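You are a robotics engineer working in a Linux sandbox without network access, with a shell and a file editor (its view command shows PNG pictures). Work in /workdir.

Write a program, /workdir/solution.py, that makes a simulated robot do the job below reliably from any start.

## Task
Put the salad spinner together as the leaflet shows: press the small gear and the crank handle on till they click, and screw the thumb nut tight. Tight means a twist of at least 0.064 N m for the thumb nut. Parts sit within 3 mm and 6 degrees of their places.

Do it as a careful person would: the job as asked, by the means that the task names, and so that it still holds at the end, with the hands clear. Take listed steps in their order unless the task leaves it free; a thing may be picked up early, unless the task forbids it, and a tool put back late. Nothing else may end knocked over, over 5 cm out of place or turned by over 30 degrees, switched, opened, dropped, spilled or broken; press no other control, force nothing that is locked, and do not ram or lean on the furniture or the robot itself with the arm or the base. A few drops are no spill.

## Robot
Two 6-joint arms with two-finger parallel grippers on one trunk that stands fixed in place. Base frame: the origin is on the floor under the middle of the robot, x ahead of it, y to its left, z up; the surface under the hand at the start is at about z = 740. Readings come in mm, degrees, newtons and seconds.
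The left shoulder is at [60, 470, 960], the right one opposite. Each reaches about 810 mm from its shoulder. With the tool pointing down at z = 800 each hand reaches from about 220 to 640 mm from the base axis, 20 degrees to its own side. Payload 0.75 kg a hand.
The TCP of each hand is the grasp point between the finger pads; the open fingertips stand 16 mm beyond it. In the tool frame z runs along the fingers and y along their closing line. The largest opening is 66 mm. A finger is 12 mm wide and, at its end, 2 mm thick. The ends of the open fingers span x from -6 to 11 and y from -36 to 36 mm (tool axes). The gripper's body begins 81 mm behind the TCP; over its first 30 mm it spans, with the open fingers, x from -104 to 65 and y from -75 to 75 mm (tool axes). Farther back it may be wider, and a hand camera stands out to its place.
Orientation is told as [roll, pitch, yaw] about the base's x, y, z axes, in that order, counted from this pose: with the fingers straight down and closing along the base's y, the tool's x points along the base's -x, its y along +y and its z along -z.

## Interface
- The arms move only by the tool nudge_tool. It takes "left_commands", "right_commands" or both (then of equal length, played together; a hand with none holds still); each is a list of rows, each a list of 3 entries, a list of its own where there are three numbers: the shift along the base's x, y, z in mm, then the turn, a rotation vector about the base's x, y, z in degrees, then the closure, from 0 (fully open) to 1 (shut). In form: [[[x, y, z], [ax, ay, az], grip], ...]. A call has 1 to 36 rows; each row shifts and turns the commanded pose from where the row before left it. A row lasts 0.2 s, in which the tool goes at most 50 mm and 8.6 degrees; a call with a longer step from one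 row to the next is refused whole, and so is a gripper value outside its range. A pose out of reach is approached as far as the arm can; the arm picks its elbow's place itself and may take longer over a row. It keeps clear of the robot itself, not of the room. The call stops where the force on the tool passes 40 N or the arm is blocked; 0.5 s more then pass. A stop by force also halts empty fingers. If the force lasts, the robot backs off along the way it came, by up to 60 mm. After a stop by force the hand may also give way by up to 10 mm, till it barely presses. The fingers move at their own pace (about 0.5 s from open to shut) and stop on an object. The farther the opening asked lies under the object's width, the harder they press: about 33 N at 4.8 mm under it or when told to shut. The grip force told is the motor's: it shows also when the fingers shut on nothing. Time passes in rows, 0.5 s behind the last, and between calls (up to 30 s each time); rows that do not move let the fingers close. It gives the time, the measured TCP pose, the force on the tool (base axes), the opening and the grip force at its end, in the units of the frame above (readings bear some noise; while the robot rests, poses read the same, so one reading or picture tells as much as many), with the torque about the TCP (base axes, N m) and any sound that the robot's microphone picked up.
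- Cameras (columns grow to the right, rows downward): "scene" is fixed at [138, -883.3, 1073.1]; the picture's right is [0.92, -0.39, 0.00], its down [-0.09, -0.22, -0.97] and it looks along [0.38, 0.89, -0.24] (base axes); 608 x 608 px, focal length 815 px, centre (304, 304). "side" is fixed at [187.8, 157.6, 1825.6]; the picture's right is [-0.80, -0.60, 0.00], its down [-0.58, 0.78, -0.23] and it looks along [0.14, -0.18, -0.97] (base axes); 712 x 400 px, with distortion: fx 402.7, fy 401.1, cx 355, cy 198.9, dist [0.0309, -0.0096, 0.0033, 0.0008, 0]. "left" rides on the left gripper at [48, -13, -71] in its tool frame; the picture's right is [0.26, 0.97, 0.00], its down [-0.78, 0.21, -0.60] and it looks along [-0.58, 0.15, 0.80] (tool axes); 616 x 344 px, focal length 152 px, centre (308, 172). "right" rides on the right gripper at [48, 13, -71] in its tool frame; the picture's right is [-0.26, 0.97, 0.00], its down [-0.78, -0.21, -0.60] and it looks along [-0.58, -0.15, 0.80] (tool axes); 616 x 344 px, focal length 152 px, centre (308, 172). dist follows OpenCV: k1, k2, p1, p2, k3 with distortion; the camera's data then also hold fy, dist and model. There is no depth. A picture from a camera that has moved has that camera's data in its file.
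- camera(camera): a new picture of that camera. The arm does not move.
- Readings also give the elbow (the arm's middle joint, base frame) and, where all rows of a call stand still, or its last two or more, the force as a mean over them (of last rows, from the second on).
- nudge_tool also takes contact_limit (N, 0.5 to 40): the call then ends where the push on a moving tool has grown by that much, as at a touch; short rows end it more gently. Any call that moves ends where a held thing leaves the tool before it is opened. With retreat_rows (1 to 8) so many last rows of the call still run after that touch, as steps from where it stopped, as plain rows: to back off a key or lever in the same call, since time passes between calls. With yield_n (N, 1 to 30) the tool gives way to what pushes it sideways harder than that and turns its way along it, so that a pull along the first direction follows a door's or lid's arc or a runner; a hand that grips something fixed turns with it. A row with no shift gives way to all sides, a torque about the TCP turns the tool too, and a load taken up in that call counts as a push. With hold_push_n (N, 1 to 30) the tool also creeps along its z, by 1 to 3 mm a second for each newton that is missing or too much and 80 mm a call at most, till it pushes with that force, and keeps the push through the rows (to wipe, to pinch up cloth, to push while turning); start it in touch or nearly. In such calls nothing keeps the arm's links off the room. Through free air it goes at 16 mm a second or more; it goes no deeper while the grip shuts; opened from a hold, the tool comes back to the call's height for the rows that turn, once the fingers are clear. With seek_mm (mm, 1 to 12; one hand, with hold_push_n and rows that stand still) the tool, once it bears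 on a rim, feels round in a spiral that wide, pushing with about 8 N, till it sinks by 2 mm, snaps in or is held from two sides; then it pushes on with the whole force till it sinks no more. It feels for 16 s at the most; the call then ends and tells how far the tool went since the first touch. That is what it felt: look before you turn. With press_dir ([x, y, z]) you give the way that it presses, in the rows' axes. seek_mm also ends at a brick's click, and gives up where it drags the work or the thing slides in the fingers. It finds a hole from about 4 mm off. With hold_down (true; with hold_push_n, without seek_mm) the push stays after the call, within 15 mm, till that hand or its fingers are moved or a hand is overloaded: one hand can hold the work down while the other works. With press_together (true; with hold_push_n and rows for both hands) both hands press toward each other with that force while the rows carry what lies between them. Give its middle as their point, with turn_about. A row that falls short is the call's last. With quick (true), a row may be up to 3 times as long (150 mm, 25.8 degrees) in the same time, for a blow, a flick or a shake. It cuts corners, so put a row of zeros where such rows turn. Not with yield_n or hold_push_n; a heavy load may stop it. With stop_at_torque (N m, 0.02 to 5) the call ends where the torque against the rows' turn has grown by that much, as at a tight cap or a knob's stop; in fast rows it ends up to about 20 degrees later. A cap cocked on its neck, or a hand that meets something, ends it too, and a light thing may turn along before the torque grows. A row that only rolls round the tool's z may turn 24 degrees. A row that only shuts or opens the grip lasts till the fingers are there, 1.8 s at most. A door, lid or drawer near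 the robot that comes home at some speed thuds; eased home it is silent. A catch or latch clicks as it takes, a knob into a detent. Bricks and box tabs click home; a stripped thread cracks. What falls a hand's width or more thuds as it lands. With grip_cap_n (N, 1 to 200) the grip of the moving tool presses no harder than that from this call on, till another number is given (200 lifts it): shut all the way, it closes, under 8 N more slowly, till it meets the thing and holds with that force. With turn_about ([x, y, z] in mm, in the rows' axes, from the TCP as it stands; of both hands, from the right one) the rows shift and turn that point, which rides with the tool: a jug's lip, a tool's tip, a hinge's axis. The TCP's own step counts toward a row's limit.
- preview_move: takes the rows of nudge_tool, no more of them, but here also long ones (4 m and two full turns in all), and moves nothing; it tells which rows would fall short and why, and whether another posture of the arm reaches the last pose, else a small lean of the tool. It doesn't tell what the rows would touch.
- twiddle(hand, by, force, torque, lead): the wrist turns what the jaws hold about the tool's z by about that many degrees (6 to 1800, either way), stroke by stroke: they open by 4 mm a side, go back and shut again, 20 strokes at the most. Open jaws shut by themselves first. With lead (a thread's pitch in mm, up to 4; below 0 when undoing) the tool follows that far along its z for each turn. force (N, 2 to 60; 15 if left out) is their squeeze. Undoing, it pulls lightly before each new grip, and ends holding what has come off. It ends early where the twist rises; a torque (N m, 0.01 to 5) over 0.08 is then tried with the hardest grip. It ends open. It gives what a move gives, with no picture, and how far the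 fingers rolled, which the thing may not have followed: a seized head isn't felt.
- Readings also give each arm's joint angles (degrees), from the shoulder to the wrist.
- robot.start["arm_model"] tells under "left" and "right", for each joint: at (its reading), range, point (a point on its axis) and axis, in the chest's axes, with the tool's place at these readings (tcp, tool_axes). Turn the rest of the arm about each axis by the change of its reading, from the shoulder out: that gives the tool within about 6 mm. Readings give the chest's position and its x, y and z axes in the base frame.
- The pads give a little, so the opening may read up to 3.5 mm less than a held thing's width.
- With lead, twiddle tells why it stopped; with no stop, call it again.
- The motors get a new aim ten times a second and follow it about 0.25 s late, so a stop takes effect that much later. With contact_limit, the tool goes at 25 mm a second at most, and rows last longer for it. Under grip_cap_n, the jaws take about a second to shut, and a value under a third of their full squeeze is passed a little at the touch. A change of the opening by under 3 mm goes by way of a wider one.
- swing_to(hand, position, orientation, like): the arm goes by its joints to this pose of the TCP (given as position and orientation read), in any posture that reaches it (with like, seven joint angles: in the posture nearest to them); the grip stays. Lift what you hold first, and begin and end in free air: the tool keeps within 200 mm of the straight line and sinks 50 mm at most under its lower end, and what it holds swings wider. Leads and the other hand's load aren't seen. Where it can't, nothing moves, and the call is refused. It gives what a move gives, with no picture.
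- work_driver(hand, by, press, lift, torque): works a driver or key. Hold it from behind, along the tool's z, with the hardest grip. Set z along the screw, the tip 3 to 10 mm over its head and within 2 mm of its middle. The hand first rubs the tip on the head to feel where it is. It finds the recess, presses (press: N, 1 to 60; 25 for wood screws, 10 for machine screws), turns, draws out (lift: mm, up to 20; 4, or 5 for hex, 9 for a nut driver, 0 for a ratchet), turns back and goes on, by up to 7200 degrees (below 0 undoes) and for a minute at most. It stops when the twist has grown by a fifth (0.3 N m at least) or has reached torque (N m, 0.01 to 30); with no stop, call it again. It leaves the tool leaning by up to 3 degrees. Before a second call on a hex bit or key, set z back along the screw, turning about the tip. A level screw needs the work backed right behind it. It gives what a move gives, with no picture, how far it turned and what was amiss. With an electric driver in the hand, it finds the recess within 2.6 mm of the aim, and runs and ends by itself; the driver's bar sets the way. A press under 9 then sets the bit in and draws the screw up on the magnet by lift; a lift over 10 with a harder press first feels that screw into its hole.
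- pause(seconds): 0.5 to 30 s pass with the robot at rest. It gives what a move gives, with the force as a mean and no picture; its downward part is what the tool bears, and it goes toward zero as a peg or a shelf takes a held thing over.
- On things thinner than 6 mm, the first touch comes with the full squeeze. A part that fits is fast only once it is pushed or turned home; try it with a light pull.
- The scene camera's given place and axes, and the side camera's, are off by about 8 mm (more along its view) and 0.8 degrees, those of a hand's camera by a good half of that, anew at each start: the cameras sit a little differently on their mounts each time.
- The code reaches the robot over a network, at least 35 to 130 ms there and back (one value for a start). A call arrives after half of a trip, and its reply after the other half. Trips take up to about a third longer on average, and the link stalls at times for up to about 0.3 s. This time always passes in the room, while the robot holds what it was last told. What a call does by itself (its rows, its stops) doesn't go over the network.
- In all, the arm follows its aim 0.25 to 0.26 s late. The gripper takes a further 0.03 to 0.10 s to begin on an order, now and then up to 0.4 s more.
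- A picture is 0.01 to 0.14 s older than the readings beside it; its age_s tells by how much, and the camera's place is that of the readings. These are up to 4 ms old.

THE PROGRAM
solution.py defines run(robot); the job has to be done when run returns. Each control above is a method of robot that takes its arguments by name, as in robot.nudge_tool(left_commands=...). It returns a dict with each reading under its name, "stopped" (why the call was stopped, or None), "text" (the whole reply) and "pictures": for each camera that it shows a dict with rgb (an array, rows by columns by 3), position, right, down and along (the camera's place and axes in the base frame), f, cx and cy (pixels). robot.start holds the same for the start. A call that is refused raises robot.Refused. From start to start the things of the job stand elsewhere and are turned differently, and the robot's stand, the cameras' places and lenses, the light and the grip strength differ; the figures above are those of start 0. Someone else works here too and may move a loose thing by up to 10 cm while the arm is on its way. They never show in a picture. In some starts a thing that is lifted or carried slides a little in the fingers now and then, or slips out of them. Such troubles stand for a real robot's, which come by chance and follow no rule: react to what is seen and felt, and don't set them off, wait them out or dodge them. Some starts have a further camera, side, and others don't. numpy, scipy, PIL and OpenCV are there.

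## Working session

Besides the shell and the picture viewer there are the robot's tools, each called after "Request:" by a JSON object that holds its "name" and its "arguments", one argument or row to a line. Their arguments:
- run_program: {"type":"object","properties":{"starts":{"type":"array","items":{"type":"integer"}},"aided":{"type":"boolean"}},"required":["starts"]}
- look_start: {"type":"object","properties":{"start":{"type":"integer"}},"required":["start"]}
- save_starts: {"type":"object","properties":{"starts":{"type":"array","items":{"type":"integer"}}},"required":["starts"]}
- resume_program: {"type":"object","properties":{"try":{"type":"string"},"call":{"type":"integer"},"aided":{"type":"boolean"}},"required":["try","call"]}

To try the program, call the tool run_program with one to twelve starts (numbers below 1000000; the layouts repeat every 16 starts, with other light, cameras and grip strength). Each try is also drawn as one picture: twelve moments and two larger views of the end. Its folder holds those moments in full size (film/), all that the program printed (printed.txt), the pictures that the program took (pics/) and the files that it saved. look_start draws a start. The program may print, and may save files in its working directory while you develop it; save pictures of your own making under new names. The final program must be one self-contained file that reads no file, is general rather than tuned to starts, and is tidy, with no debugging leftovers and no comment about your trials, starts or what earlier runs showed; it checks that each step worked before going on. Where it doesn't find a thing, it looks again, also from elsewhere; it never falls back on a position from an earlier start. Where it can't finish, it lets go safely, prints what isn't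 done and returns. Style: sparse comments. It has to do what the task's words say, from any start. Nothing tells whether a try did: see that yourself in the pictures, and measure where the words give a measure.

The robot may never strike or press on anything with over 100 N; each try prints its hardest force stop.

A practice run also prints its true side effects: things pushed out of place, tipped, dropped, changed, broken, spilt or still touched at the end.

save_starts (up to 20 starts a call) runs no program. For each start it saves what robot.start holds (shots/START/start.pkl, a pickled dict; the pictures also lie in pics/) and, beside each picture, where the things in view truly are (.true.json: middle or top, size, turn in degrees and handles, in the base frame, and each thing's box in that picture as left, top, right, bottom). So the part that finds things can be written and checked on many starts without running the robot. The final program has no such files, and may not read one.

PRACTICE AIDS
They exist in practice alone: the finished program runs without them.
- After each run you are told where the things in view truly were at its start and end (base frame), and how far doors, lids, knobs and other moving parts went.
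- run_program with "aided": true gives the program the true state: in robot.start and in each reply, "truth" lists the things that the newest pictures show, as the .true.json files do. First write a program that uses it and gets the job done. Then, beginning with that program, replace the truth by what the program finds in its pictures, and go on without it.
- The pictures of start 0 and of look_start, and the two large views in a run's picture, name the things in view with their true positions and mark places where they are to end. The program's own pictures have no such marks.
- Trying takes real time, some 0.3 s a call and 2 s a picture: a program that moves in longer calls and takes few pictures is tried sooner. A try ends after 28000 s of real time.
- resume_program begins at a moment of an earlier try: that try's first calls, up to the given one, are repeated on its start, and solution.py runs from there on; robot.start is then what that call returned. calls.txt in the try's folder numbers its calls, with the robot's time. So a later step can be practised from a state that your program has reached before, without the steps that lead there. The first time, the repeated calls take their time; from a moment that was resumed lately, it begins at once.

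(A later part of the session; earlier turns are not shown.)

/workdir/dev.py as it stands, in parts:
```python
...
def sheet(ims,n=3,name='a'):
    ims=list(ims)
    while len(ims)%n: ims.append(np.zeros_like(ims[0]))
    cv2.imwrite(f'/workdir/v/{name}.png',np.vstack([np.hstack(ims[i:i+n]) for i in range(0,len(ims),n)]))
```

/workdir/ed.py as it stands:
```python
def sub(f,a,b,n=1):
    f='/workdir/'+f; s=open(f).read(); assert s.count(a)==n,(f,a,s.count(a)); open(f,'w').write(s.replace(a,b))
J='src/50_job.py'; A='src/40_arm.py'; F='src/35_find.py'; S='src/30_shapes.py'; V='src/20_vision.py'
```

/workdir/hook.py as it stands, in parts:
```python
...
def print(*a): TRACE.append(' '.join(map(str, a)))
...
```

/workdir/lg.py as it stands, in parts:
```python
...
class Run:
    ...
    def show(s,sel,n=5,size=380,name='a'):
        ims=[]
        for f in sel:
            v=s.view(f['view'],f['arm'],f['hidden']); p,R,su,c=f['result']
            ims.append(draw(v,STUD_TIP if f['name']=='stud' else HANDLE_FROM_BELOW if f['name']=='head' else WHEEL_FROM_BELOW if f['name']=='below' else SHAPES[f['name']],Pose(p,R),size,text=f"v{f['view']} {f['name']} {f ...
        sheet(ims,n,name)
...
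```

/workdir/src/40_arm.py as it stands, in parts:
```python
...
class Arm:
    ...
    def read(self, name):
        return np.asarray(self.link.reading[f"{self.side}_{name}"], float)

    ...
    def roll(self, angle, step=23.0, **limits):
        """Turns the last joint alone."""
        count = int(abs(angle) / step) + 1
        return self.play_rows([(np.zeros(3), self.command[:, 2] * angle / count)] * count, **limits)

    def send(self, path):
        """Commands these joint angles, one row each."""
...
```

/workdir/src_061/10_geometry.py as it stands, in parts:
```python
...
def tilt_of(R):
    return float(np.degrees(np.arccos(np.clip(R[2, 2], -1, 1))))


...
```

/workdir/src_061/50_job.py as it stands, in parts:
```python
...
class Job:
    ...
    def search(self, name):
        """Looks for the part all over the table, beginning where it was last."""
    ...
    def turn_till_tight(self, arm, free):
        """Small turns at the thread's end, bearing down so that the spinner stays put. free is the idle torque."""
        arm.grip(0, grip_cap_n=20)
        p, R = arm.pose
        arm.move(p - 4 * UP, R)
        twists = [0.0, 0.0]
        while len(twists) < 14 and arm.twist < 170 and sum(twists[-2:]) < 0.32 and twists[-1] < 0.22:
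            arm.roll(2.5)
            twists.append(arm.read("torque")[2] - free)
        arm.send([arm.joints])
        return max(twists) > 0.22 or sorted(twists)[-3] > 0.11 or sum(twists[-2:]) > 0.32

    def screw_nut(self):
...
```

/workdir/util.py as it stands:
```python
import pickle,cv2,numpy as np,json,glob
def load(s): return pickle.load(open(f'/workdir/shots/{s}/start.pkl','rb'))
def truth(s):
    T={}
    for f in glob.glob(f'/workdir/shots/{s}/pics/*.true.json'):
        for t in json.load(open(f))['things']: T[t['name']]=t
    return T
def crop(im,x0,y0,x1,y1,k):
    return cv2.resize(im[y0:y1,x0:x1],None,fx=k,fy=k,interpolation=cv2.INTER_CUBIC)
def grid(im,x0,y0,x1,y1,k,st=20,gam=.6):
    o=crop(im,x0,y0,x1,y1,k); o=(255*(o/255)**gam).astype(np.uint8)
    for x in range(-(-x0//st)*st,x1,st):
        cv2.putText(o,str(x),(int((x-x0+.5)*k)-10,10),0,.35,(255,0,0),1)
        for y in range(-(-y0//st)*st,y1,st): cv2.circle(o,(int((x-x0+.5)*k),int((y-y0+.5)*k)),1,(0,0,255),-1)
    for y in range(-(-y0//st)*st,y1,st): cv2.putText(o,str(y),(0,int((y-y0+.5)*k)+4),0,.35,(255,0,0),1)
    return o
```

Request:
{"name": "run_program", "arguments": {
  "starts": [200,201,202,203,204,205,206,207,208,209,210,211]
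}}

```text
start 200: the program ran to its end; ended at 465 s after 393 calls; force stops 0; side effects: none; picture: runs/062_start200/film.png
truly, at the start (base frame, mm): spinner bowl middle [522.0, -18.0, 783.0], turned -84.0 degrees; spinner basket middle [434.0, 330.0, 776.0], turned -91.0 degrees; drive disc middle [585.0, 223.0, 766.0], turned -91.0 degrees; spinner lid middle [540.0, -243.0, 771.0], turned -86.0 degrees; crank wheel middle [370.0, -371.0, 762.0], turned -131.0 degrees; small gear middle [370.0, 37.0, 747.0], turned 30.0 degrees; thumb nut middle [547.0, -378.0, 751.0], turned -62.0 degrees; crank handle middle [477.0, -377.0, 759.0], turned -174.0 degrees; black parts tray middle [481.0, -291.0, 746.0], turned -86.0 degrees; grey parts tray middle [508.0, 279.0, 746.0], turned -91.0 degrees
truly, at the end (base frame, mm): spinner bowl middle [414.0, 9.0, 783.0], turned -84.0 degrees; spinner basket middle [415.0, 8.0, 781.0], turned -125.0 degrees; drive disc middle [415.0, 10.0, 829.0], turned -121.0 degrees; spinner lid middle [415.0, 11.0, 847.0], turned -130.0 degrees; crank wheel middle [377.0, -36.0, 859.0], turned -127.0 degrees; small gear middle [415.0, 10.0, 848.0], turned 53.0 degrees; thumb nut middle [383.0, -28.0, 870.0], turned -22.0 degrees; crank handle middle [353.0, -67.0, 877.0], turned -135.0 degrees; black parts tray middle [481.0, -291.0, 746.0], turned -86.0 degrees; grey parts tray middle [508.0, 279.0, 746.0], turned -91.0 degrees; green napkin middle [497.0, -636.0, 758.0]
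The salad spinner is put together.

start 201: the program ran to its end; ended at 469 s after 400 calls; force stops 0; side effects: none; picture: runs/062_start201/film.png
truly, at the start (base frame, mm): spinner bowl middle [465.0, 35.0, 783.0], turned -90.0 degrees; spinner basket middle [377.0, 353.0, 776.0], turned -93.0 degrees; drive disc middle [525.0, 240.0, 766.0], turned -93.0 degrees; spinner lid middle [516.0, -257.0, 771.0], turned 138.0 degrees; crank wheel middle [313.0, -335.0, 762.0], turned 134.0 degrees; small gear middle [505.0, -88.0, 747.0], turned -100.0 degrees; thumb nut middle [286.0, 12.0, 747.0], turned 60.0 degrees; crank handle middle [286.0, -138.0, 759.0], turned 164.0 degrees; black parts tray middle [440.0, -255.0, 746.0], turned -90.0 degrees; grey parts tray middle [450.0, 299.0, 746.0], turned -93.0 degrees
truly, at the end (base frame, mm): spinner bowl middle [354.0, 46.0, 783.0], turned -89.0 degrees; spinner basket middle [355.0, 46.0, 781.0], turned -129.0 degrees; drive disc middle [355.0, 46.0, 829.0], turned -124.0 degrees; spinner lid middle [356.0, 47.0, 847.0], turned -105.0 degrees; crank wheel middle [341.0, -11.0, 859.0], turned -100.0 degrees; small gear middle [355.0, 46.0, 848.0], turned -133.0 degrees; thumb nut middle [343.0, -2.0, 870.0], turned 49.0 degrees; crank handle middle [335.0, -49.0, 878.0], turned -44.0 degrees; black parts tray middle [440.0, -255.0, 746.0], turned -90.0 degrees; grey parts tray middle [450.0, 299.0, 746.0], turned -93.0 degrees; green napkin middle [447.0, -586.0, 758.0]
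The salad spinner is put together.

start 202: the program ran to its end; ended at 473 s after 421 calls; force stops 0; side effects: none; picture: runs/062_start202/film.png
truly, at the start (base frame, mm): spinner bowl middle [533.0, 49.0, 783.0], turned -77.0 degrees; spinner basket middle [426.0, 393.0, 776.0], turned -94.0 degrees; drive disc middle [571.0, 277.0, 766.0], turned -94.0 degrees; spinner lid middle [552.0, -210.0, 771.0], turned -90.0 degrees; crank wheel middle [381.0, -310.0, 762.0], turned 57.0 degrees; small gear middle [589.0, -342.0, 751.0], turned 129.0 degrees; thumb nut middle [316.0, 2.0, 747.0], turned 106.0 degrees; crank handle middle [347.0, -154.0, 759.0], turned -48.0 degrees; grey parts tray middle [497.0, 337.0, 746.0], turned -94.0 degrees; black parts tray middle [490.0, -255.0, 746.0], turned -90.0 degrees
truly, at the end (base frame, mm): spinner bowl middle [402.0, 8.0, 783.0], turned -86.0 degrees; spinner basket middle [402.0, 8.0, 781.0], turned -143.0 degrees; drive disc middle [401.0, 8.0, 829.0], turned -134.0 degrees; spinner lid middle [402.0, 9.0, 847.0], turned -130.0 degrees; crank wheel middle [362.0, -36.0, 859.0], turned -135.0 degrees; small gear middle [401.0, 8.0, 848.0], turned 164.0 degrees; thumb nut middle [369.0, -30.0, 870.0], turned 96.0 degrees; crank handle middle [335.0, -63.0, 878.0], turned -29.0 degrees; grey parts tray middle [497.0, 337.0, 746.0], turned -94.0 degrees; black parts tray middle [490.0, -254.0, 746.0], turned -90.0 degrees; green napkin middle [498.0, -586.0, 758.0]
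The salad spinner is put together.

start 203: the program ran to its end; ended at 482 s after 403 calls; force stops 0; side effects: none; picture: runs/062_start203/film.png
truly, at the start (base frame, mm): spinner bowl middle [343.0, -57.0, 783.0], turned -102.0 degrees; spinner basket middle [352.0, 271.0, 776.0], turned -88.0 degrees; drive disc middle [509.0, 172.0, 766.0], turned -88.0 degrees; spinner lid middle [501.0, -305.0, 771.0], turned -93.0 degrees; crank wheel middle [324.0, -265.0, 762.0], turned -66.0 degrees; small gear middle [552.0, 4.0, 747.0], turned 43.0 degrees; thumb nut middle [491.0, -523.0, 747.0], turned 169.0 degrees; crank handle middle [523.0, -93.0, 755.0], turned -150.0 degrees; black parts tray middle [436.0, -347.0, 746.0], turned -93.0 degrees; grey parts tray middle [429.0, 224.0, 746.0], turned -88.0 degrees
truly, at the end (base frame, mm): spinner bowl middle [353.0, -90.0, 783.0], turned -165.0 degrees; spinner basket middle [353.0, -90.0, 781.0], turned -179.0 degrees; drive disc middle [352.0, -90.0, 829.0], turned -177.0 degrees; spinner lid middle [352.0, -91.0, 847.0], turned 140.0 degrees; crank wheel middle [306.0, -51.0, 859.0], turned 130.0 degrees; small gear middle [352.0, -90.0, 848.0], turned -81.0 degrees; thumb nut middle [313.0, -58.0, 870.0], turned -143.0 degrees; crank handle middle [281.0, -22.0, 878.0], turned -125.0 degrees; black parts tray middle [436.0, -347.0, 746.0], turned -93.0 degrees; grey parts tray middle [429.0, 224.0, 746.0], turned -88.0 degrees; green napkin middle [447.0, -686.0, 758.0]
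The salad spinner is put together.

start 204: the program ran to its end; ended at 529 s after 475 calls; force stops 0; side effects: none; picture: runs/062_start204/film.png
truly, at the start (base frame, mm): spinner bowl middle [576.0, -24.0, 783.0], turned 75.0 degrees; spinner basket middle [411.0, 311.0, 776.0], turned -84.0 degrees; drive disc middle [575.0, 223.0, 766.0], turned -84.0 degrees; spinner lid middle [572.0, -279.0, 772.0], turned 64.0 degrees; crank wheel middle [395.0, -375.0, 762.0], turned -90.0 degrees; small gear middle [349.0, 4.0, 747.0], turned -31.0 degrees; thumb nut middle [298.0, -390.0, 747.0], turned 70.0 degrees; crank handle middle [297.0, -229.0, 755.0], turned -166.0 degrees; black parts tray middle [490.0, -305.0, 746.0], turned -90.0 degrees; grey parts tray middle [491.0, 269.0, 746.0], turned -84.0 degrees; green napkin middle [497.0, -636.0, 758.0]
truly, at the end (base frame, mm): spinner bowl middle [366.0, 5.0, 783.0], turned 76.0 degrees; spinner basket middle [366.0, 5.0, 781.0], turned -118.0 degrees; drive disc middle [365.0, 5.0, 829.0], turned -113.0 degrees; spinner lid middle [365.0, 5.0, 847.0], turned -137.0 degrees; crank wheel middle [322.0, -36.0, 859.0], turned -138.0 degrees; small gear middle [365.0, 5.0, 848.0], turned -31.0 degrees; thumb nut middle [328.0, -30.0, 870.0], turned 108.0 degrees; crank handle middle [293.0, -61.0, 878.0], turned -25.0 degrees; black parts tray middle [490.0, -305.0, 746.0], turned -90.0 degrees; grey parts tray middle [491.0, 269.0, 746.0], turned -84.0 degrees; green napkin middle [497.0, -636.0, 758.0]
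Trouble: the handle sits askew in the fingers.
Trouble: the handle sits askew in the fingers.
The salad spinner is put together.

start 205: the program ran to its end; ended at 551 s after 447 calls; force stops 0; side effects: none; picture: runs/062_start205/film.png
truly, at the start (base frame, mm): spinner bowl middle [514.0, 110.0, 783.0], turned 91.0 degrees; spinner basket middle [355.0, 461.0, 776.0], turned -89.0 degrees; drive disc middle [510.0, 360.0, 766.0], turned -89.0 degrees; spinner lid middle [502.0, -110.0, 771.0], turned -90.0 degrees; crank wheel middle [367.0, -273.0, 762.0], turned -96.0 degrees; small gear middle [300.0, -42.0, 751.0], turned -7.0 degrees; thumb nut middle [538.0, -237.0, 751.0], turned 136.0 degrees; crank handle middle [286.0, -175.0, 759.0], turned -105.0 degrees; black parts tray middle [440.0, -155.0, 746.0], turned -90.0 degrees; green napkin middle [447.0, -486.0, 758.0]
truly, at the end (base frame, mm): spinner bowl middle [350.0, 74.0, 783.0], turned 92.0 degrees; spinner basket middle [350.0, 74.0, 781.0], turned -140.0 degrees; drive disc middle [350.0, 73.0, 829.0], turned -130.0 degrees; spinner lid middle [349.0, 72.0, 847.0], turned -119.0 degrees; crank wheel middle [320.0, 20.0, 859.0], turned -121.0 degrees; small gear middle [350.0, 73.0, 848.0], turned -37.0 degrees; thumb nut middle [325.0, 28.0, 870.0], turned 170.0 degrees; crank handle middle [301.0, -13.0, 878.0], turned 135.0 degrees; grey parts tray middle [431.0, 413.0, 746.0], turned -89.0 degrees; black parts tray middle [441.0, -156.0, 746.0], turned -90.0 degrees; green napkin middle [447.0, -486.0, 758.0]
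The salad spinner is put together.

start 206: the program ran to its end; ended at 444 s after 402 calls; force stops 0; side effects: none; picture: runs/062_start206/film.png
truly, at the start (base frame, mm): spinner bowl middle [486.0, 50.0, 783.0], turned -173.0 degrees; spinner basket middle [475.0, 373.0, 776.0], turned -84.0 degrees; drive disc middle [638.0, 285.0, 766.0], turned -84.0 degrees; spinner lid middle [606.0, -231.0, 771.0], turned -85.0 degrees; crank wheel middle [445.0, -325.0, 762.0], turned -90.0 degrees; small gear middle [446.0, -80.0, 747.0], turned 88.0 degrees; thumb nut middle [349.0, -287.0, 747.0], turned 167.0 degrees; crank handle middle [491.0, -450.0, 755.0], turned -14.0 degrees; grey parts tray middle [555.0, 331.0, 746.0], turned -84.0 degrees
truly, at the end (base frame, mm): spinner bowl middle [414.0, 9.0, 783.0], turned -173.0 degrees; spinner basket middle [414.0, 8.0, 781.0], turned -126.0 degrees; drive disc middle [413.0, 8.0, 829.0], turned -130.0 degrees; spinner lid middle [412.0, 7.0, 847.0], turned -143.0 degrees; crank wheel middle [364.0, -28.0, 859.0], turned -147.0 degrees; small gear middle [413.0, 8.0, 848.0], turned 66.0 degrees; thumb nut middle [372.0, -23.0, 870.0], turned 172.0 degrees; crank handle middle [332.0, -49.0, 878.0], turned 41.0 degrees; black parts tray middle [540.0, -255.0, 746.0], turned -90.0 degrees; grey parts tray middle [555.0, 331.0, 746.0], turned -84.0 degrees; green napkin middle [547.0, -586.0, 758.0]
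The salad spinner is put together.

start 207: the program ran to its end; ended at 508 s after 406 calls; force stops 0; side effects: none; picture: runs/062_start207/film.png
truly, at the start (base frame, mm): spinner bowl middle [512.0, 53.0, 783.0], turned 179.0 degrees; spinner basket middle [375.0, 384.0, 776.0], turned -96.0 degrees; drive disc middle [516.0, 264.0, 766.0], turned -96.0 degrees; spinner lid middle [491.0, -213.0, 771.0], turned -87.0 degrees; crank wheel middle [332.0, -299.0, 762.0], turned -51.0 degrees; small gear middle [510.0, -364.0, 751.0], turned 119.0 degrees; thumb nut middle [269.0, 54.0, 747.0], turned -4.0 degrees; crank handle middle [417.0, -396.0, 759.0], turned 115.0 degrees; black parts tray middle [432.0, -262.0, 746.0], turned -87.0 degrees; grey parts tray middle [444.0, 326.0, 746.0], turned -96.0 degrees
truly, at the end (base frame, mm): spinner bowl middle [362.0, -5.0, 783.0], turned 179.0 degrees; spinner basket middle [362.0, -5.0, 781.0], turned -133.0 degrees; drive disc middle [362.0, -4.0, 829.0], turned -125.0 degrees; spinner lid middle [363.0, -4.0, 847.0], turned -136.0 degrees; crank wheel middle [319.0, -44.0, 859.0], turned -143.0 degrees; small gear middle [362.0, -4.0, 848.0], turned 136.0 degrees; thumb nut middle [326.0, -39.0, 870.0], turned -4.0 degrees; crank handle middle [288.0, -67.0, 878.0], turned 103.0 degrees; black parts tray middle [432.0, -262.0, 746.0], turned -87.0 degrees; grey parts tray middle [444.0, 326.0, 746.0], turned -96.0 degrees; green napkin middle [448.0, -586.0, 758.0]
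The salad spinner is put together.

start 208: the program ran to its end; ended at 528 s after 421 calls; force stops 0; side effects: none; picture: runs/062_start208/film.png
truly, at the start (base frame, mm): spinner bowl middle [516.0, -26.0, 783.0], turned 6.0 degrees; spinner basket middle [367.0, 336.0, 776.0], turned -89.0 degrees; drive disc middle [521.0, 232.0, 766.0], turned -89.0 degrees; spinner lid middle [497.0, -257.0, 771.0], turned -91.0 degrees; crank wheel middle [304.0, -365.0, 762.0], turned 93.0 degrees; small gear middle [381.0, 18.0, 747.0], turned -8.0 degrees; thumb nut middle [266.0, 21.0, 747.0], turned -18.0 degrees; crank handle middle [389.0, -103.0, 755.0], turned -173.0 degrees; grey parts tray middle [443.0, 286.0, 746.0], turned -89.0 degrees; black parts tray middle [434.0, -301.0, 746.0], turned -91.0 degrees
truly, at the end (base frame, mm): spinner bowl middle [398.0, -43.0, 783.0], turned -35.0 degrees; spinner basket middle [398.0, -43.0, 781.0], turned -163.0 degrees; drive disc middle [399.0, -41.0, 829.0], turned -163.0 degrees; spinner lid middle [399.0, -42.0, 847.0], turned -174.0 degrees; crank wheel middle [339.0, -47.0, 859.0], turned -179.0 degrees; small gear middle [399.0, -41.0, 848.0], turned 8.0 degrees; thumb nut middle [348.0, -47.0, 870.0], turned -76.0 degrees; crank handle middle [301.0, -48.0, 878.0], turned -161.0 degrees; black parts tray middle [434.0, -300.0, 746.0], turned -91.0 degrees; grey parts tray middle [443.0, 286.0, 746.0], turned -90.0 degrees; green napkin middle [447.0, -636.0, 758.0]
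The salad spinner is put together.

start 209: the program ran to its end; ended at 486 s after 391 calls; force stops 0; side effects: none; picture: runs/062_start209/film.png
truly, at the start (base frame, mm): spinner bowl middle [465.0, 35.0, 783.0], turned -90.0 degrees; spinner basket middle [353.0, 382.0, 776.0], turned -89.0 degrees; drive disc middle [508.0, 280.0, 766.0], turned -89.0 degrees; spinner lid middle [502.0, -210.0, 771.0], turned -90.0 degrees; crank wheel middle [320.0, -308.0, 762.0], turned 27.0 degrees; small gear middle [314.0, -216.0, 751.0], turned -148.0 degrees; thumb nut middle [330.0, -71.0, 747.0], turned -135.0 degrees; crank handle middle [391.0, -416.0, 755.0], turned -20.0 degrees; black parts tray middle [440.0, -255.0, 746.0], turned -90.0 degrees; grey parts tray middle [429.0, 334.0, 746.0], turned -89.0 degrees
truly, at the end (base frame, mm): spinner bowl middle [375.0, -2.0, 783.0], turned -85.0 degrees; spinner basket middle [375.0, -2.0, 781.0], turned -126.0 degrees; drive disc middle [376.0, -2.0, 829.0], turned -122.0 degrees; spinner lid middle [377.0, -1.0, 847.0], turned -131.0 degrees; crank wheel middle [337.0, -46.0, 859.0], turned -139.0 degrees; small gear middle [376.0, -2.0, 848.0], turned 143.0 degrees; thumb nut middle [344.0, -40.0, 870.0], turned -143.0 degrees; crank handle middle [308.0, -71.0, 878.0], turned 40.0 degrees; grey parts tray middle [429.0, 334.0, 746.0], turned -89.0 degrees; black parts tray middle [440.0, -256.0, 746.0], turned -90.0 degrees; green napkin middle [447.0, -586.0, 758.0]
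The salad spinner is put together.

start 210: the program ran to its end; ended at 491 s after 424 calls; force stops 0; side effects: none; picture: runs/062_start210/film.png
truly, at the start (base frame, mm): spinner bowl middle [555.0, 84.0, 783.0], turned -99.0 degrees; spinner basket middle [423.0, 420.0, 776.0], turned -88.0 degrees; drive disc middle [580.0, 321.0, 766.0], turned -88.0 degrees; spinner lid middle [552.0, -160.0, 771.0], turned -90.0 degrees; crank wheel middle [388.0, -316.0, 762.0], turned -17.0 degrees; small gear middle [365.0, 28.0, 747.0], turned -134.0 degrees; thumb nut middle [291.0, -65.0, 747.0], turned 2.0 degrees; crank handle middle [290.0, -222.0, 755.0], turned -103.0 degrees; black parts tray middle [490.0, -205.0, 746.0], turned -90.0 degrees; grey parts tray middle [500.0, 373.0, 746.0], turned -88.0 degrees
truly, at the end (base frame, mm): spinner bowl middle [353.0, 34.0, 783.0], turned -101.0 degrees; spinner basket middle [353.0, 34.0, 781.0], turned -137.0 degrees; drive disc middle [353.0, 34.0, 829.0], turned -129.0 degrees; spinner lid middle [353.0, 34.0, 847.0], turned -117.0 degrees; crank wheel middle [326.0, -19.0, 859.0], turned -118.0 degrees; small gear middle [353.0, 34.0, 848.0], turned -104.0 degrees; thumb nut middle [330.0, -11.0, 870.0], turned 37.0 degrees; crank handle middle [308.0, -53.0, 878.0], turned -91.0 degrees; grey parts tray middle [500.0, 373.0, 746.0], turned -88.0 degrees; black parts tray middle [490.0, -205.0, 746.0], turned -90.0 degrees; green napkin middle [497.0, -536.0, 758.0]
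The salad spinner is put together.

start 211: the program ran to its end; ended at 501 s after 424 calls; force stops 0; side effects: none; picture: runs/062_start211/film.png
truly, at the start (base frame, mm): spinner bowl middle [445.0, 73.0, 783.0], turned -105.0 degrees; spinner basket middle [426.0, 444.0, 776.0], turned -98.0 degrees; drive disc middle [562.0, 318.0, 766.0], turned -98.0 degrees; spinner lid middle [552.0, -160.0, 771.0], turned -90.0 degrees; crank wheel middle [377.0, -290.0, 762.0], turned 84.0 degrees; small gear middle [423.0, -117.0, 751.0], turned 126.0 degrees; thumb nut middle [516.0, -333.0, 751.0], turned -117.0 degrees; crank handle middle [560.0, -287.0, 759.0], turned 79.0 degrees; black parts tray middle [490.0, -205.0, 746.0], turned -90.0 degrees
truly, at the end (base frame, mm): spinner bowl middle [412.0, 35.0, 783.0], turned -103.0 degrees; spinner basket middle [413.0, 35.0, 781.0], turned -143.0 degrees; drive disc middle [412.0, 35.0, 829.0], turned -128.0 degrees; spinner lid middle [411.0, 34.0, 847.0], turned -131.0 degrees; crank wheel middle [372.0, -11.0, 859.0], turned -132.0 degrees; small gear middle [412.0, 35.0, 848.0], turned 41.0 degrees; thumb nut middle [378.0, -4.0, 870.0], turned -87.0 degrees; crank handle middle [346.0, -40.0, 878.0], turned 116.0 degrees; grey parts tray middle [493.0, 384.0, 746.0], turned -98.0 degrees; black parts tray middle [490.0, -205.0, 746.0], turned -90.0 degrees; green napkin middle [497.0, -536.0, 758.0]
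Trouble: stopped in row 1 (right hand): the held thing left the tool; the commanded pose is now the measured one.
The salad spinner is put together.
```

```bash
cd /workdir; ls runs/062_start203 runs/062_start203/pics | head -20; sed -n '300,372p' runs/062_start203/calls.txt | tr '\n' ';' | cut -c1-2500; echo; for s in 123 125 128; do sed -n '/^== 8/,/^== 9/p' runs/060_start$s/trace.txt | cut -c1-200 | tail -12; done
```

```text
runs/062_start203:
calls.txt
film
film.png
pics
printed.txt
solution.py

runs/062_start203/pics:
000_left.json
000_left.png
000_right.json
000_right.png
000_scene.json
000_scene.png
000_side.json
000_side.png
001_left.json
001_left.png
003_left.json
300 348.8 s nudge_tool;301 349.6 s nudge_tool;302 352.9 s nudge_tool;303 354.3 s nudge_tool;304 360.3 s nudge_tool;305 361.5 s nudge_tool;306 362.3 s nudge_tool;307 365.7 s nudge_tool;308 367.1 s nudge_tool;309 373.1 s nudge_tool;310 374.2 s nudge_tool;311 375.0 s nudge_tool;312 378.4 s nudge_tool;313 379.8 s nudge_tool;314 385.6 s nudge_tool;315 386.8 s nudge_tool;316 387.6 s nudge_tool;317 390.9 s nudge_tool;318 392.3 s nudge_tool;319 397.9 s nudge_tool;320 399.1 s nudge_tool;321 399.9 s nudge_tool;322 403.3 s nudge_tool;323 404.7 s nudge_tool;324 406.9 s nudge_tool;325 408.1 s nudge_tool;326 408.9 s nudge_tool;327 408.9 s camera;328 410.0 s nudge_tool;329 410.8 s nudge_tool;330 411.9 s nudge_tool;331 412.7 s nudge_tool;332 413.5 s nudge_tool;333 414.3 s nudge_tool;334 415.5 s nudge_tool;335 416.3 s nudge_tool;336 417.9 s nudge_tool;337 419.1 s nudge_tool;338 420.3 s nudge_tool;339 421.5 s nudge_tool;340 422.3 s nudge_tool;341 422.4 s camera;342 423.2 s nudge_tool;343 424.0 s nudge_tool;344 425.2 s nudge_tool;345 426.0 s nudge_tool;346 426.8 s nudge_tool;347 427.6 s nudge_tool;348 428.8 s nudge_tool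;349 429.6 s nudge_tool;350 430.7 s nudge_tool;351 432.6 s nudge_tool;352 435.2 s nudge_tool;353 436.2 s nudge_tool;354 437.0 s nudge_tool;355 437.1 s camera;356 437.9 s nudge_tool;357 438.7 s nudge_tool;358 439.5 s nudge_tool;359 440.7 s nudge_tool;360 441.5 s nudge_tool;361 442.3 s nudge_tool;362 443.1 s nudge_tool;363 443.8 s nudge_tool;364 445.0 s nudge_tool;365 446.4 s nudge_tool;366 448.5 s nudge_tool;367 448.6 s camera;368 449.7 s nudge_tool;369 449.8 s camera;370 452.0 s nudge_tool;371 453.2 s nudge_tool;372 453.3 s camera;

 312 roll: 300 tcp 318.9,-66.9,884.2 q6 149 T-0.01 F-1 w26.0 T(318,-63 z868 y46 t0) T(351,-25 z820 y-131 t0)
 317 roll: 300 tcp 319.7,-66.7,885.4 q6 150 T0.02 F1 w26.1 T(318,-64 z867 y107 t0) T(351,-25 z820 y-131 t0)
 322 roll: 300 tcp 319.4,-65.7,885.1 q6 150 T0.02 F-0 w26.2 T(318,-65 z865 y168 t0) T(350,-25 z820 y-129 t0)
 327 roll: 299 tcp 319.9,-65.9,885.4 q6 149 T0.02 F1 w26.2 T(319,-65 z864 y-131 t0) T(351,-25 z820 y-129 t0)
   [332] stopped in row 6 (right hand): the torque grew by the amount asked; the commanded pose is now the measured one
 332 roll: 300 tcp 322.0,-68.0,884.1 q6 -64 T-0.15 F-1 w26.1 T(319,-62 z863 y142 t0) T(357,-28 z819 y-139 t0)
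 335 find_nut: (321.1,-66.8,863.8 y0 t0.1 s0.78/54) T(320,-62 z863 y142 t0)
 339 roll: 2 tcp 320.4,-67.2,884.0 q6 -63 T0.22 F11 w26.0 T(319,-63 z863 y141 t0) T(357,-30 z820 y-140 t0)
 340 roll: 2 tcp 320.8,-66.7,883.8 q6 -61 T0.21 F11 w26.0 T(319,-63 z863 y140 t0) T(358,-30 z820 y-141 t0)
 345 inspect: wheel (320.2,-66.1,840.5 y-148 t0.1 s0.71/174) T(311,-68 z841 y-148 t0)
 345 find_nut: (319.6,-66.6,863.8 y0 t0.0 s0.98/52) T(319,-62 z863 y139 t0)
== 9 at call 345 clock 443.8 pics 60 cpu 46 wall 885
 359 roll: 2 tcp 335.2,30.4,882.0 q6 -58 T0.14 F6 w26.6 T(334,30 z863 y178 t0) T(351,78 z820 y-110 t0)
 360 roll: 2 tcp 335.4,30.4,881.2 q6 -55 T0.1 F10 w26.6 T(334,30 z863 y178 t0) T(351,78 z820 y-110 t0)
 361 roll: 2 tcp 335.3,30.5,880.9 q6 -52 T0.06 F7 w26.5 T(334,30 z863 y178 t0) T(351,78 z820 y-110 t0)
 362 roll: 2 tcp 335.1,30.3,880.3 q6 -50 T0.04 F10 w26.4 T(334,30 z863 y178 t0) T(351,78 z819 y-110 t0)
 363 roll: 2 tcp 334.9,30.4,880.0 q6 -47 T0.02 F6 w26.4 T(334,30 z863 y178 t0) T(351,78 z820 y-110 t0)
 364 roll: 2 tcp 334.9,30.6,879.8 q6 -45 T0.18 F9 w25.9 T(333,31 z863 y178 t0) T(351,78 z820 y-111 t0)
 365 roll: 2 tcp 335.1,30.8,879.8 q6 -43 T0.15 F8 w25.9 T(333,31 z863 y177 t0) T(352,78 z820 y-111 t0)
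 366 roll: 2 tcp 334.5,31.5,879.7 q6 -41 T0.2 F5 w25.9 T(333,32 z863 y176 t0) T(352,79 z820 y-112 t0)
 367 roll: 2 tcp 334.1,31.3,879.7 q6 -38 T0.27 F6 w25.9 T(333,31 z863 y175 t0) T(352,78 z819 y-113 t0)
 372 inspect: wheel (333.3,31.0,840.3 y-110 t0.1 s0.62/140) T(329,22 z841 y-109 t0)
 372 find_nut: (333.5,31.0,861.9 y0 t0.0 s0.82/42) T(332,32 z863 y175 t0)
== 9 at call 372 clock 466.2 pics 62 cpu 56 wall 950
 378 roll: 300 tcp 339.8,-39.9,883.8 q6 150 T0.01 F-1 w26.7 T(342,-44 z866 y26 t0) T(372,-3 z820 y-126 t0)
 383 roll: 300 tcp 339.6,-38.4,883.2 q6 149 T0.01 F-0 w26.7 T(342,-43 z864 y87 t0) T(373,-3 z819 y-127 t0)
   [388] stopped in row 4 (right hand): the torque grew by the amount asked; the commanded pose is now the measured one
 388 roll: 300 tcp 341.7,-39.9,882.4 q6 -92 T0.03 F2 w26.8 T(343,-42 z863 y28 t0) T(371,1 z820 y-123 t0)
 391 find_nut: (342.0,-39.2,861.7 y0 t0.0 s0.77/54) T(344,-42 z863 y28 t0)
 394 roll: 2 tcp 341.8,-39.7,882.4 q6 -90 T0.13 F14 w26.5 T(344,-42 z863 y26 t0) T(372,1 z820 y-123 t0)
 395 roll: 2 tcp 341.8,-39.7,882.3 q6 -88 T0.15 F13 w26.5 T(344,-42 z863 y24 t0) T(372,1 z819 y-123 t0)
 396 roll: 2 tcp 341.8,-39.6,882.3 q6 -85 T0.17 F14 w26.5 T(344,-42 z863 y22 t0) T(372,1 z820 y-123 t0)
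 397 roll: 2 tcp 341.9,-39.6,881.9 q6 -83 T0.18 F10 w26.5 T(344,-41 z863 y21 t0) T(373,1 z820 y-124 t0)
 402 inspect: wheel (341.9,-39.0,839.1 y-125 t0.2 s0.70/169) T(339,-50 z841 y-125 t0)
 402 find_nut: (340.4,-40.1,863.7 y0 t0.0 s0.96/51) T(344,-42 z863 y21 t0)
== 9 at call 402 clock 494.0 pics 67 cpu 53 wall 961
```

View /workdir/runs/062_start203/film.png

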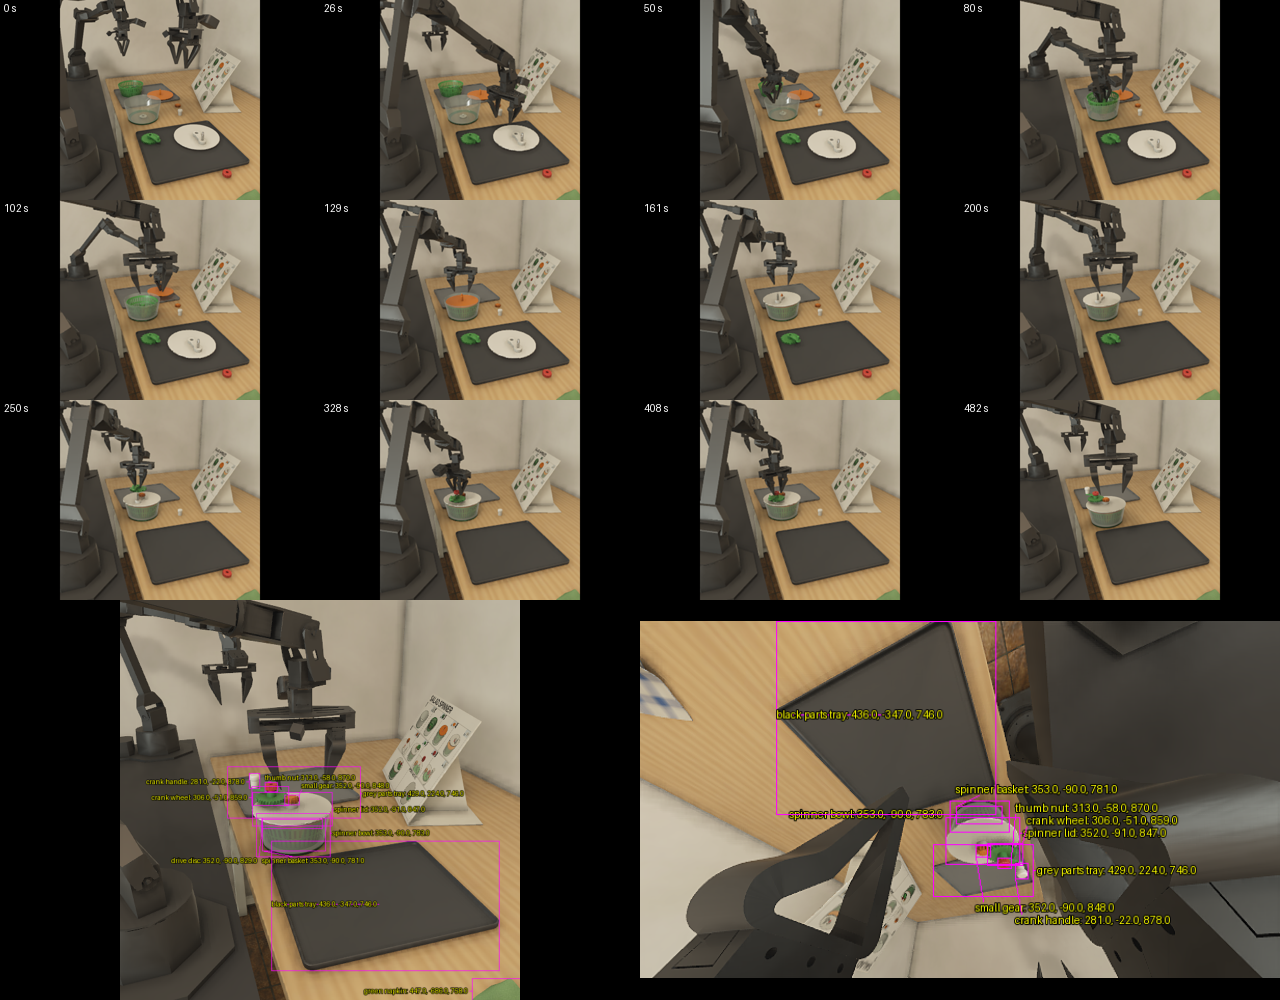

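```bash
cd /workdir && python3 - <<'E'
import glob,re
for f in sorted(glob.glob('runs/0[3-6]*/trace.txt')):
    L=open(f).read().splitlines(); prev=None; out=[]; row=None
    for l in L:
        m=re.search(r'stopped in row (\d+).*torque grew',l)
        if m: row=int(m[1])
        m=re.search(r' roll: (\d+) .* q6 (-?\d+) T(-?[\d.]+) F(-?\d+).*\) T\(.* y(-?\d+) t\d+\)$',l)
        if m:
            a,q,T,F,y=int(m[1]),int(m[2]),float(m[3]),int(m[4]),int(m[5]); d=0 if prev is None else (y-prev+180)%360-180; prev=y
            if a>5 and (row or abs(d)>4 or abs(T)>.05): out.append(f'[row{row} d{d} T{T}]')
            if a<5: out.append(f'{T}')
            row=None
    if out: print(f[5:-10],' '.join(out)[:200])
E
sed -n '340,392p' runs/062_start208/calls.txt | awk '{printf "%s %s %s; ",$1,$2,substr($4,1,3)}'
```

```text
034_start33 [row5 d0 T-0.03] 0.25
034_start35 [rowNone d2 T0.06] [row5 d3 T0.03] 0.25 0.23
034_start36 [row5 d-10 T-0.11] 0.1 0.18 0.17
034_start37 [row5 d5 T-0.05] 0.16 0.19 0.21
034_start39 [rowNone d0 T0.07] [row6 d-9 T-0.04] 0.13 0.12 0.13 0.16 0.19 0.23
034_start40 [rowNone d0 T0.06] [rowNone d-5 T0.01] [row4 d4 T-0.13] 0.1 0.14 0.22 0.24
034_start41 [row5 d5 T-0.09] 0.15 0.14 0.0 0.09 0.23 0.21
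034_start42 [row5 d2 T-0.02] 0.25
034_start43 [row6 d-7 T-0.13] 0.15 0.18 0.22
034_start56 [row6 d-1 T-0.11] 0.14 0.12 0.11 0.12 0.14 0.13 0.17 0.21
034_start58 [row5 d-1 T-0.07] 0.25
036_start44 [row4 d3 T-0.04] 0.07 0.06 0.2 0.23
036_start48 [row7 d-4 T-0.12] 0.13 0.15 0.22
038_start57 [row5 d3 T-0.07] 0.11 0.14 0.12 0.14 0.15 0.14 0.16 0.25
038_start60 [rowNone d1 T0.06] [row5 d-5 T-0.06] 0.12 0.1 0.09 0.2 0.17
038_start64 [row5 d-2 T-0.13] 0.09 0.1 0.19 0.26
044_start65 [row6 d-5 T-0.05] 0.2 0.18
044_start66 [row5 d5 T-0.07] 0.18 0.22
044_start67 [row7 d-13 T0.01] 0.18 0.16 0.14 0.09 0.07 0.07 0.14 0.21
044_start68 [row6 d-6 T-0.07] 0.14 0.18
044_start69 [rowNone d0 T0.06] [rowNone d0 T0.08] [row6 d-4 T-0.11] 0.13 0.18 0.25
044_start70 [row5 d3 T-0.11] 0.15 0.22
044_start71 [rowNone d1 T0.06] [row4 d4 T-0.08] 0.17 0.16 0.23
044_start72 [rowNone d1 T0.06] [row5 d-5 T-0.04] 0.21 0.23
044_start73 [rowNone d1 T0.08] [row6 d-4 T-0.09] 0.19 0.1 0.09 0.1 0.03 0.13 0.19 0.21
044_start74 [row6 d-7 T-0.05] 0.14 0.19
044_start75 [row6 d-2 T-0.12] 0.11 0.13 0.15 0.26
044_start77 [row5 d-10 T-0.16] 0.15 0.17 0.21
045_start76 [rowNone d0 T-0.06] [row6 d-9 T-0.1] 0.1 0.25
045_start78 [rowNone d3 T0.07] [row6 d-5 T-0.07] 0.11 0.15 0.24
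045_start79 [row6 d-15 T-0.15] 0.16 0.22
045_start80 [row5 d0 T-0.09] 0.19 0.22
045_start81 [rowNone d-6 T-0.02] [rowNone d-1 T0.07] [row5 d-2 T0.02] 0.1 0.14 0.06 0.07 0.04 0.01 0.1 0.09 0.13 0.21 0.27
045_start82 [row5 d1 T-0.08] 0.18 0.19
045_start83 [row6 d-6 T0.03] [row3 d-1 T-0.05] 0.08 0.11 0.11 0.19 0.18
045_start84 [row5 d3 T-0.09] 0.13 0.23
045_start86 [row6 d0 T-0.07] 0.22 0.12 [row3 d-2 T-0.11] 0.17 0.24
045_start87 [row4 d2 T0.03] 0.19 0.23
045_start88 [row5 d-5 T-0.05] 0.18 0.09 0.15 0.17 0.15 0.06 0.1 0.15 0.2
047_start103 [row4 d2 T-0.08] 0.2 0.19
047_start104 [rowNone d0 T0.06] [row4 d-2 T0.01] 0.21 0.22
047_start111 [row6 d-5 T-0.1] 0.15 0.18 0.14 0.14 0.12 0.11 0.1 0.11 0.14 0.15 0.16 0.23
057_start113 [row12 d11 T0.01] 0.04 0.03 0.03 0.05 0.03 0.02 0.03 0.02 0.06 0.02 -0.01 -0.01 [rowNone d29 T0.0] [row3 d-3 T-0.06] 0.19 0.13 [row3 d-12 T-0.08] 0.16 0.15 0.24
057_start96 [row6 d-1 T-0.05] 0.09 0.28
060_start120 [row6 d-10 T-0.01] 0.23 0.26
060_start121 [rowNone d1 T0.08] [rowNone d-1 T0.07] [row4 d4 T-0.03] 0.14 0.22
060_start122 [row6 d-3 T-0.06] 0.2 0.21
060_start123 [row6 d-10 T-0.15] 0.22 0.21
060_start124 [row5 d0 T-0.02] 0.11 0.12 0.2 0.22
060_start125 [rowNone d0 T0.06] [row6 d11 T-0.03] 0.14 0.19 0.15 0.14 0.1 0.06 0.04 0.02 0.18 0.15 0.2 0.27
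060_start126 [row5 d5 T0.01] 0.18 0.2
060_start127 [rowNone d2 T0.06] [row6 d-2 T-0.11] 0.2 0.17
060_start128 [row4 d4 T0.03] 0.13 0.15 0.17 0.18
060_start129 [row6 d-2 T-0.09] 0.21 0.23
060_start130 [row5 d-5 T-0.08] 0.18 0.2
060_start131 [row5 d4 T-0.05] 0.25
340 411.6 nud; 341 413.1 nud; 342 416.7 nud; 343 417.8 nud; 344 418.7 nud; 345 422.1 nud; 346 423.6 nud; 347 428.3 nud; 348 429.6 nud; 349 430.4 nud; 350 434.0 nud; 351 435.6 nud; 352 439.9 nud; 353 441.1 nud; 354 442.0 nud; 355 445.4 nud; 356 446.9 nud; 357 450.9 nud; 358 452.2 nud; 359 453.1 nud; 360 456.5 nud; 361 458.1 nud; 362 462.2 nud; 363 463.4 nud; 364 464.3 nud; 365 467.8 nud; 366 469.3 nud; 367 472.5 nud; 368 473.8 nud; 369 474.6 nud; 370 474.8 cam; 371 475.7 nud; 372 476.7 nud; 373 478.1 nud; 374 479.0 nud; 375 479.9 nud; 376 480.8 nud; 377 481.7 nud; 378 482.9 nud; 379 484.4 nud; 380 486.1 nud; 381 486.3 cam; 382 487.5 nud; 383 487.6 cam; 384 490.7 nud; 385 492.0 nud; 386 492.1 cam; 387 493.6 nud; 388 494.7 nud; 389 495.6 nud; 390 496.6 nud; 391 497.8 nud; 392 499.2 nud; 
```

```bash
cd /workdir && python3 - <<'E'
from ed import *
sub(J,'''        while len(twists) < 14 and arm.twist < 170 and sum(twists[-2:]) < 0.32 and twists[-1] < 0.22:
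            arm.roll(2.5)
            twists.append(arm.read("torque")[2] - free)
        arm.send([arm.joints])
        return max(twists) > 0.22 or sorted(twists)[-3] > 0.11 or sum(twists[-2:]) > 0.32
''','''        for _ in range(12):
            arm.roll(2.5)
            twists.append(arm.read("torque")[2] - free)
            tight = twists[-1] > 0.22 or sum(twists[-2:]) > 0.32
            if tight:
                break
        arm.send([arm.joints])
        return tight or sorted(twists)[-3] > 0.11
''')
sub(J,"twists = [0.0, 0.0]","twists = []")
E
cat > t77.py <<'E'
from lg import *
r=Run('060_start121')
vs=[i for i,v in enumerate(r.d['views']) if 378<v['call']<385 or 408<v['call']<414]; print(vs)
sel=[]
for i in vs:
    fs=[f for f in r.fits if f['view']==i and f['name']=='handle']
    print(i,[(round(tilt_of(f['result'][1])),round(f['result'][2],2)) for f in fs])
    sel+= [fs[0],max(fs[1:],key=lambda f:f['result'][2])]
r.show(sel,4,300)
E
python3 t77.py; grep -c askew runs/0{44,45,47,60}*/trace.txt | grep -v ":0"; ls runs/062_start204/pics | grep png | tail -32 | tr '\n' ' '
```

```text
[64, 65, 69, 70]
64 [(3, 0.62), (13, 0.22), (2, 0.67), (3, 0.72), (4, 0.71), (18, 0.23), (27, 0.18), (34, 0.16), (43, 0.08), (51, 0.11)]
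65 [(15, 0.74), (15, 0.37), (12, 0.26), (1, 0.24), (7, 0.22), (16, 0.15), (24, 0.16), (32, 0.18), (39, 0.16), (47, 0.05)]
69 [(1, 0.6), (15, 0.15), (0, 0.62), (1, 0.56), (2, 0.61), (17, 0.07), (25, 0.07), (32, 0.1), (40, 0.07), (48, 0.11)]
70 [(0, 0.7), (16, 0.24), (2, 0.56), (0, 0.71), (2, 0.69), (16, 0.16), (24, 0.18), (30, 0.19), (40, 0.05), (48, 0.02)]
runs/044_start71/trace.txt:1
runs/044_start73/trace.txt:1
runs/060_start121/trace.txt:1
315_right.png 323_right.png 331_right.png 334_right.png 384_right.png 397_right.png 399_right.png 402_right.png 411_right.png 414_right.png 417_right.png 420_right.png 424_right.png 426_right.png 430_right.png 442_right.png 446_right.png 455_right.png 458_right.png 461_right.png 464_right.png 469_right.png 471_right.png 476_right.png 487_right.png 490_right.png 500_right.png 503_right.png 506_right.png 509_right.png 511_right.png 519_right.png 
```

View /workdir/v/a.png

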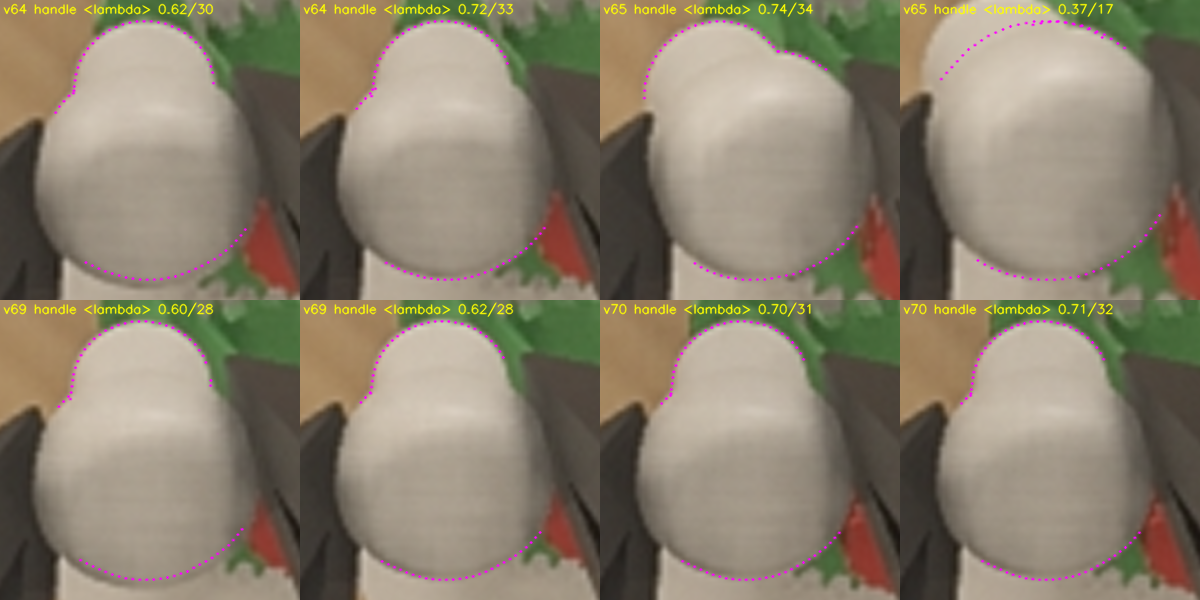

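```bash
cd /workdir && python3 - <<'E'
from dev import *
ims=[]
for n in (414,417,420,424,426,430,458,461,464,469,471,476,503,506,509,511):
    im=cv2.imread(f'runs/062_start204/pics/{n}_right.png')[110:310,220:420]
    im=cv2.resize(im,(290,290),interpolation=cv2.INTER_CUBIC); d=json.load(open(f'runs/062_start204/pics/{n}_right.json'))
    cv2.putText(im,f'{n} {np.round(d["position"])}',(3,15),0,0.5,(0,255,255),1); ims.append(im)
sheet(ims,6,'a')
E
```

```text
(no output)
```

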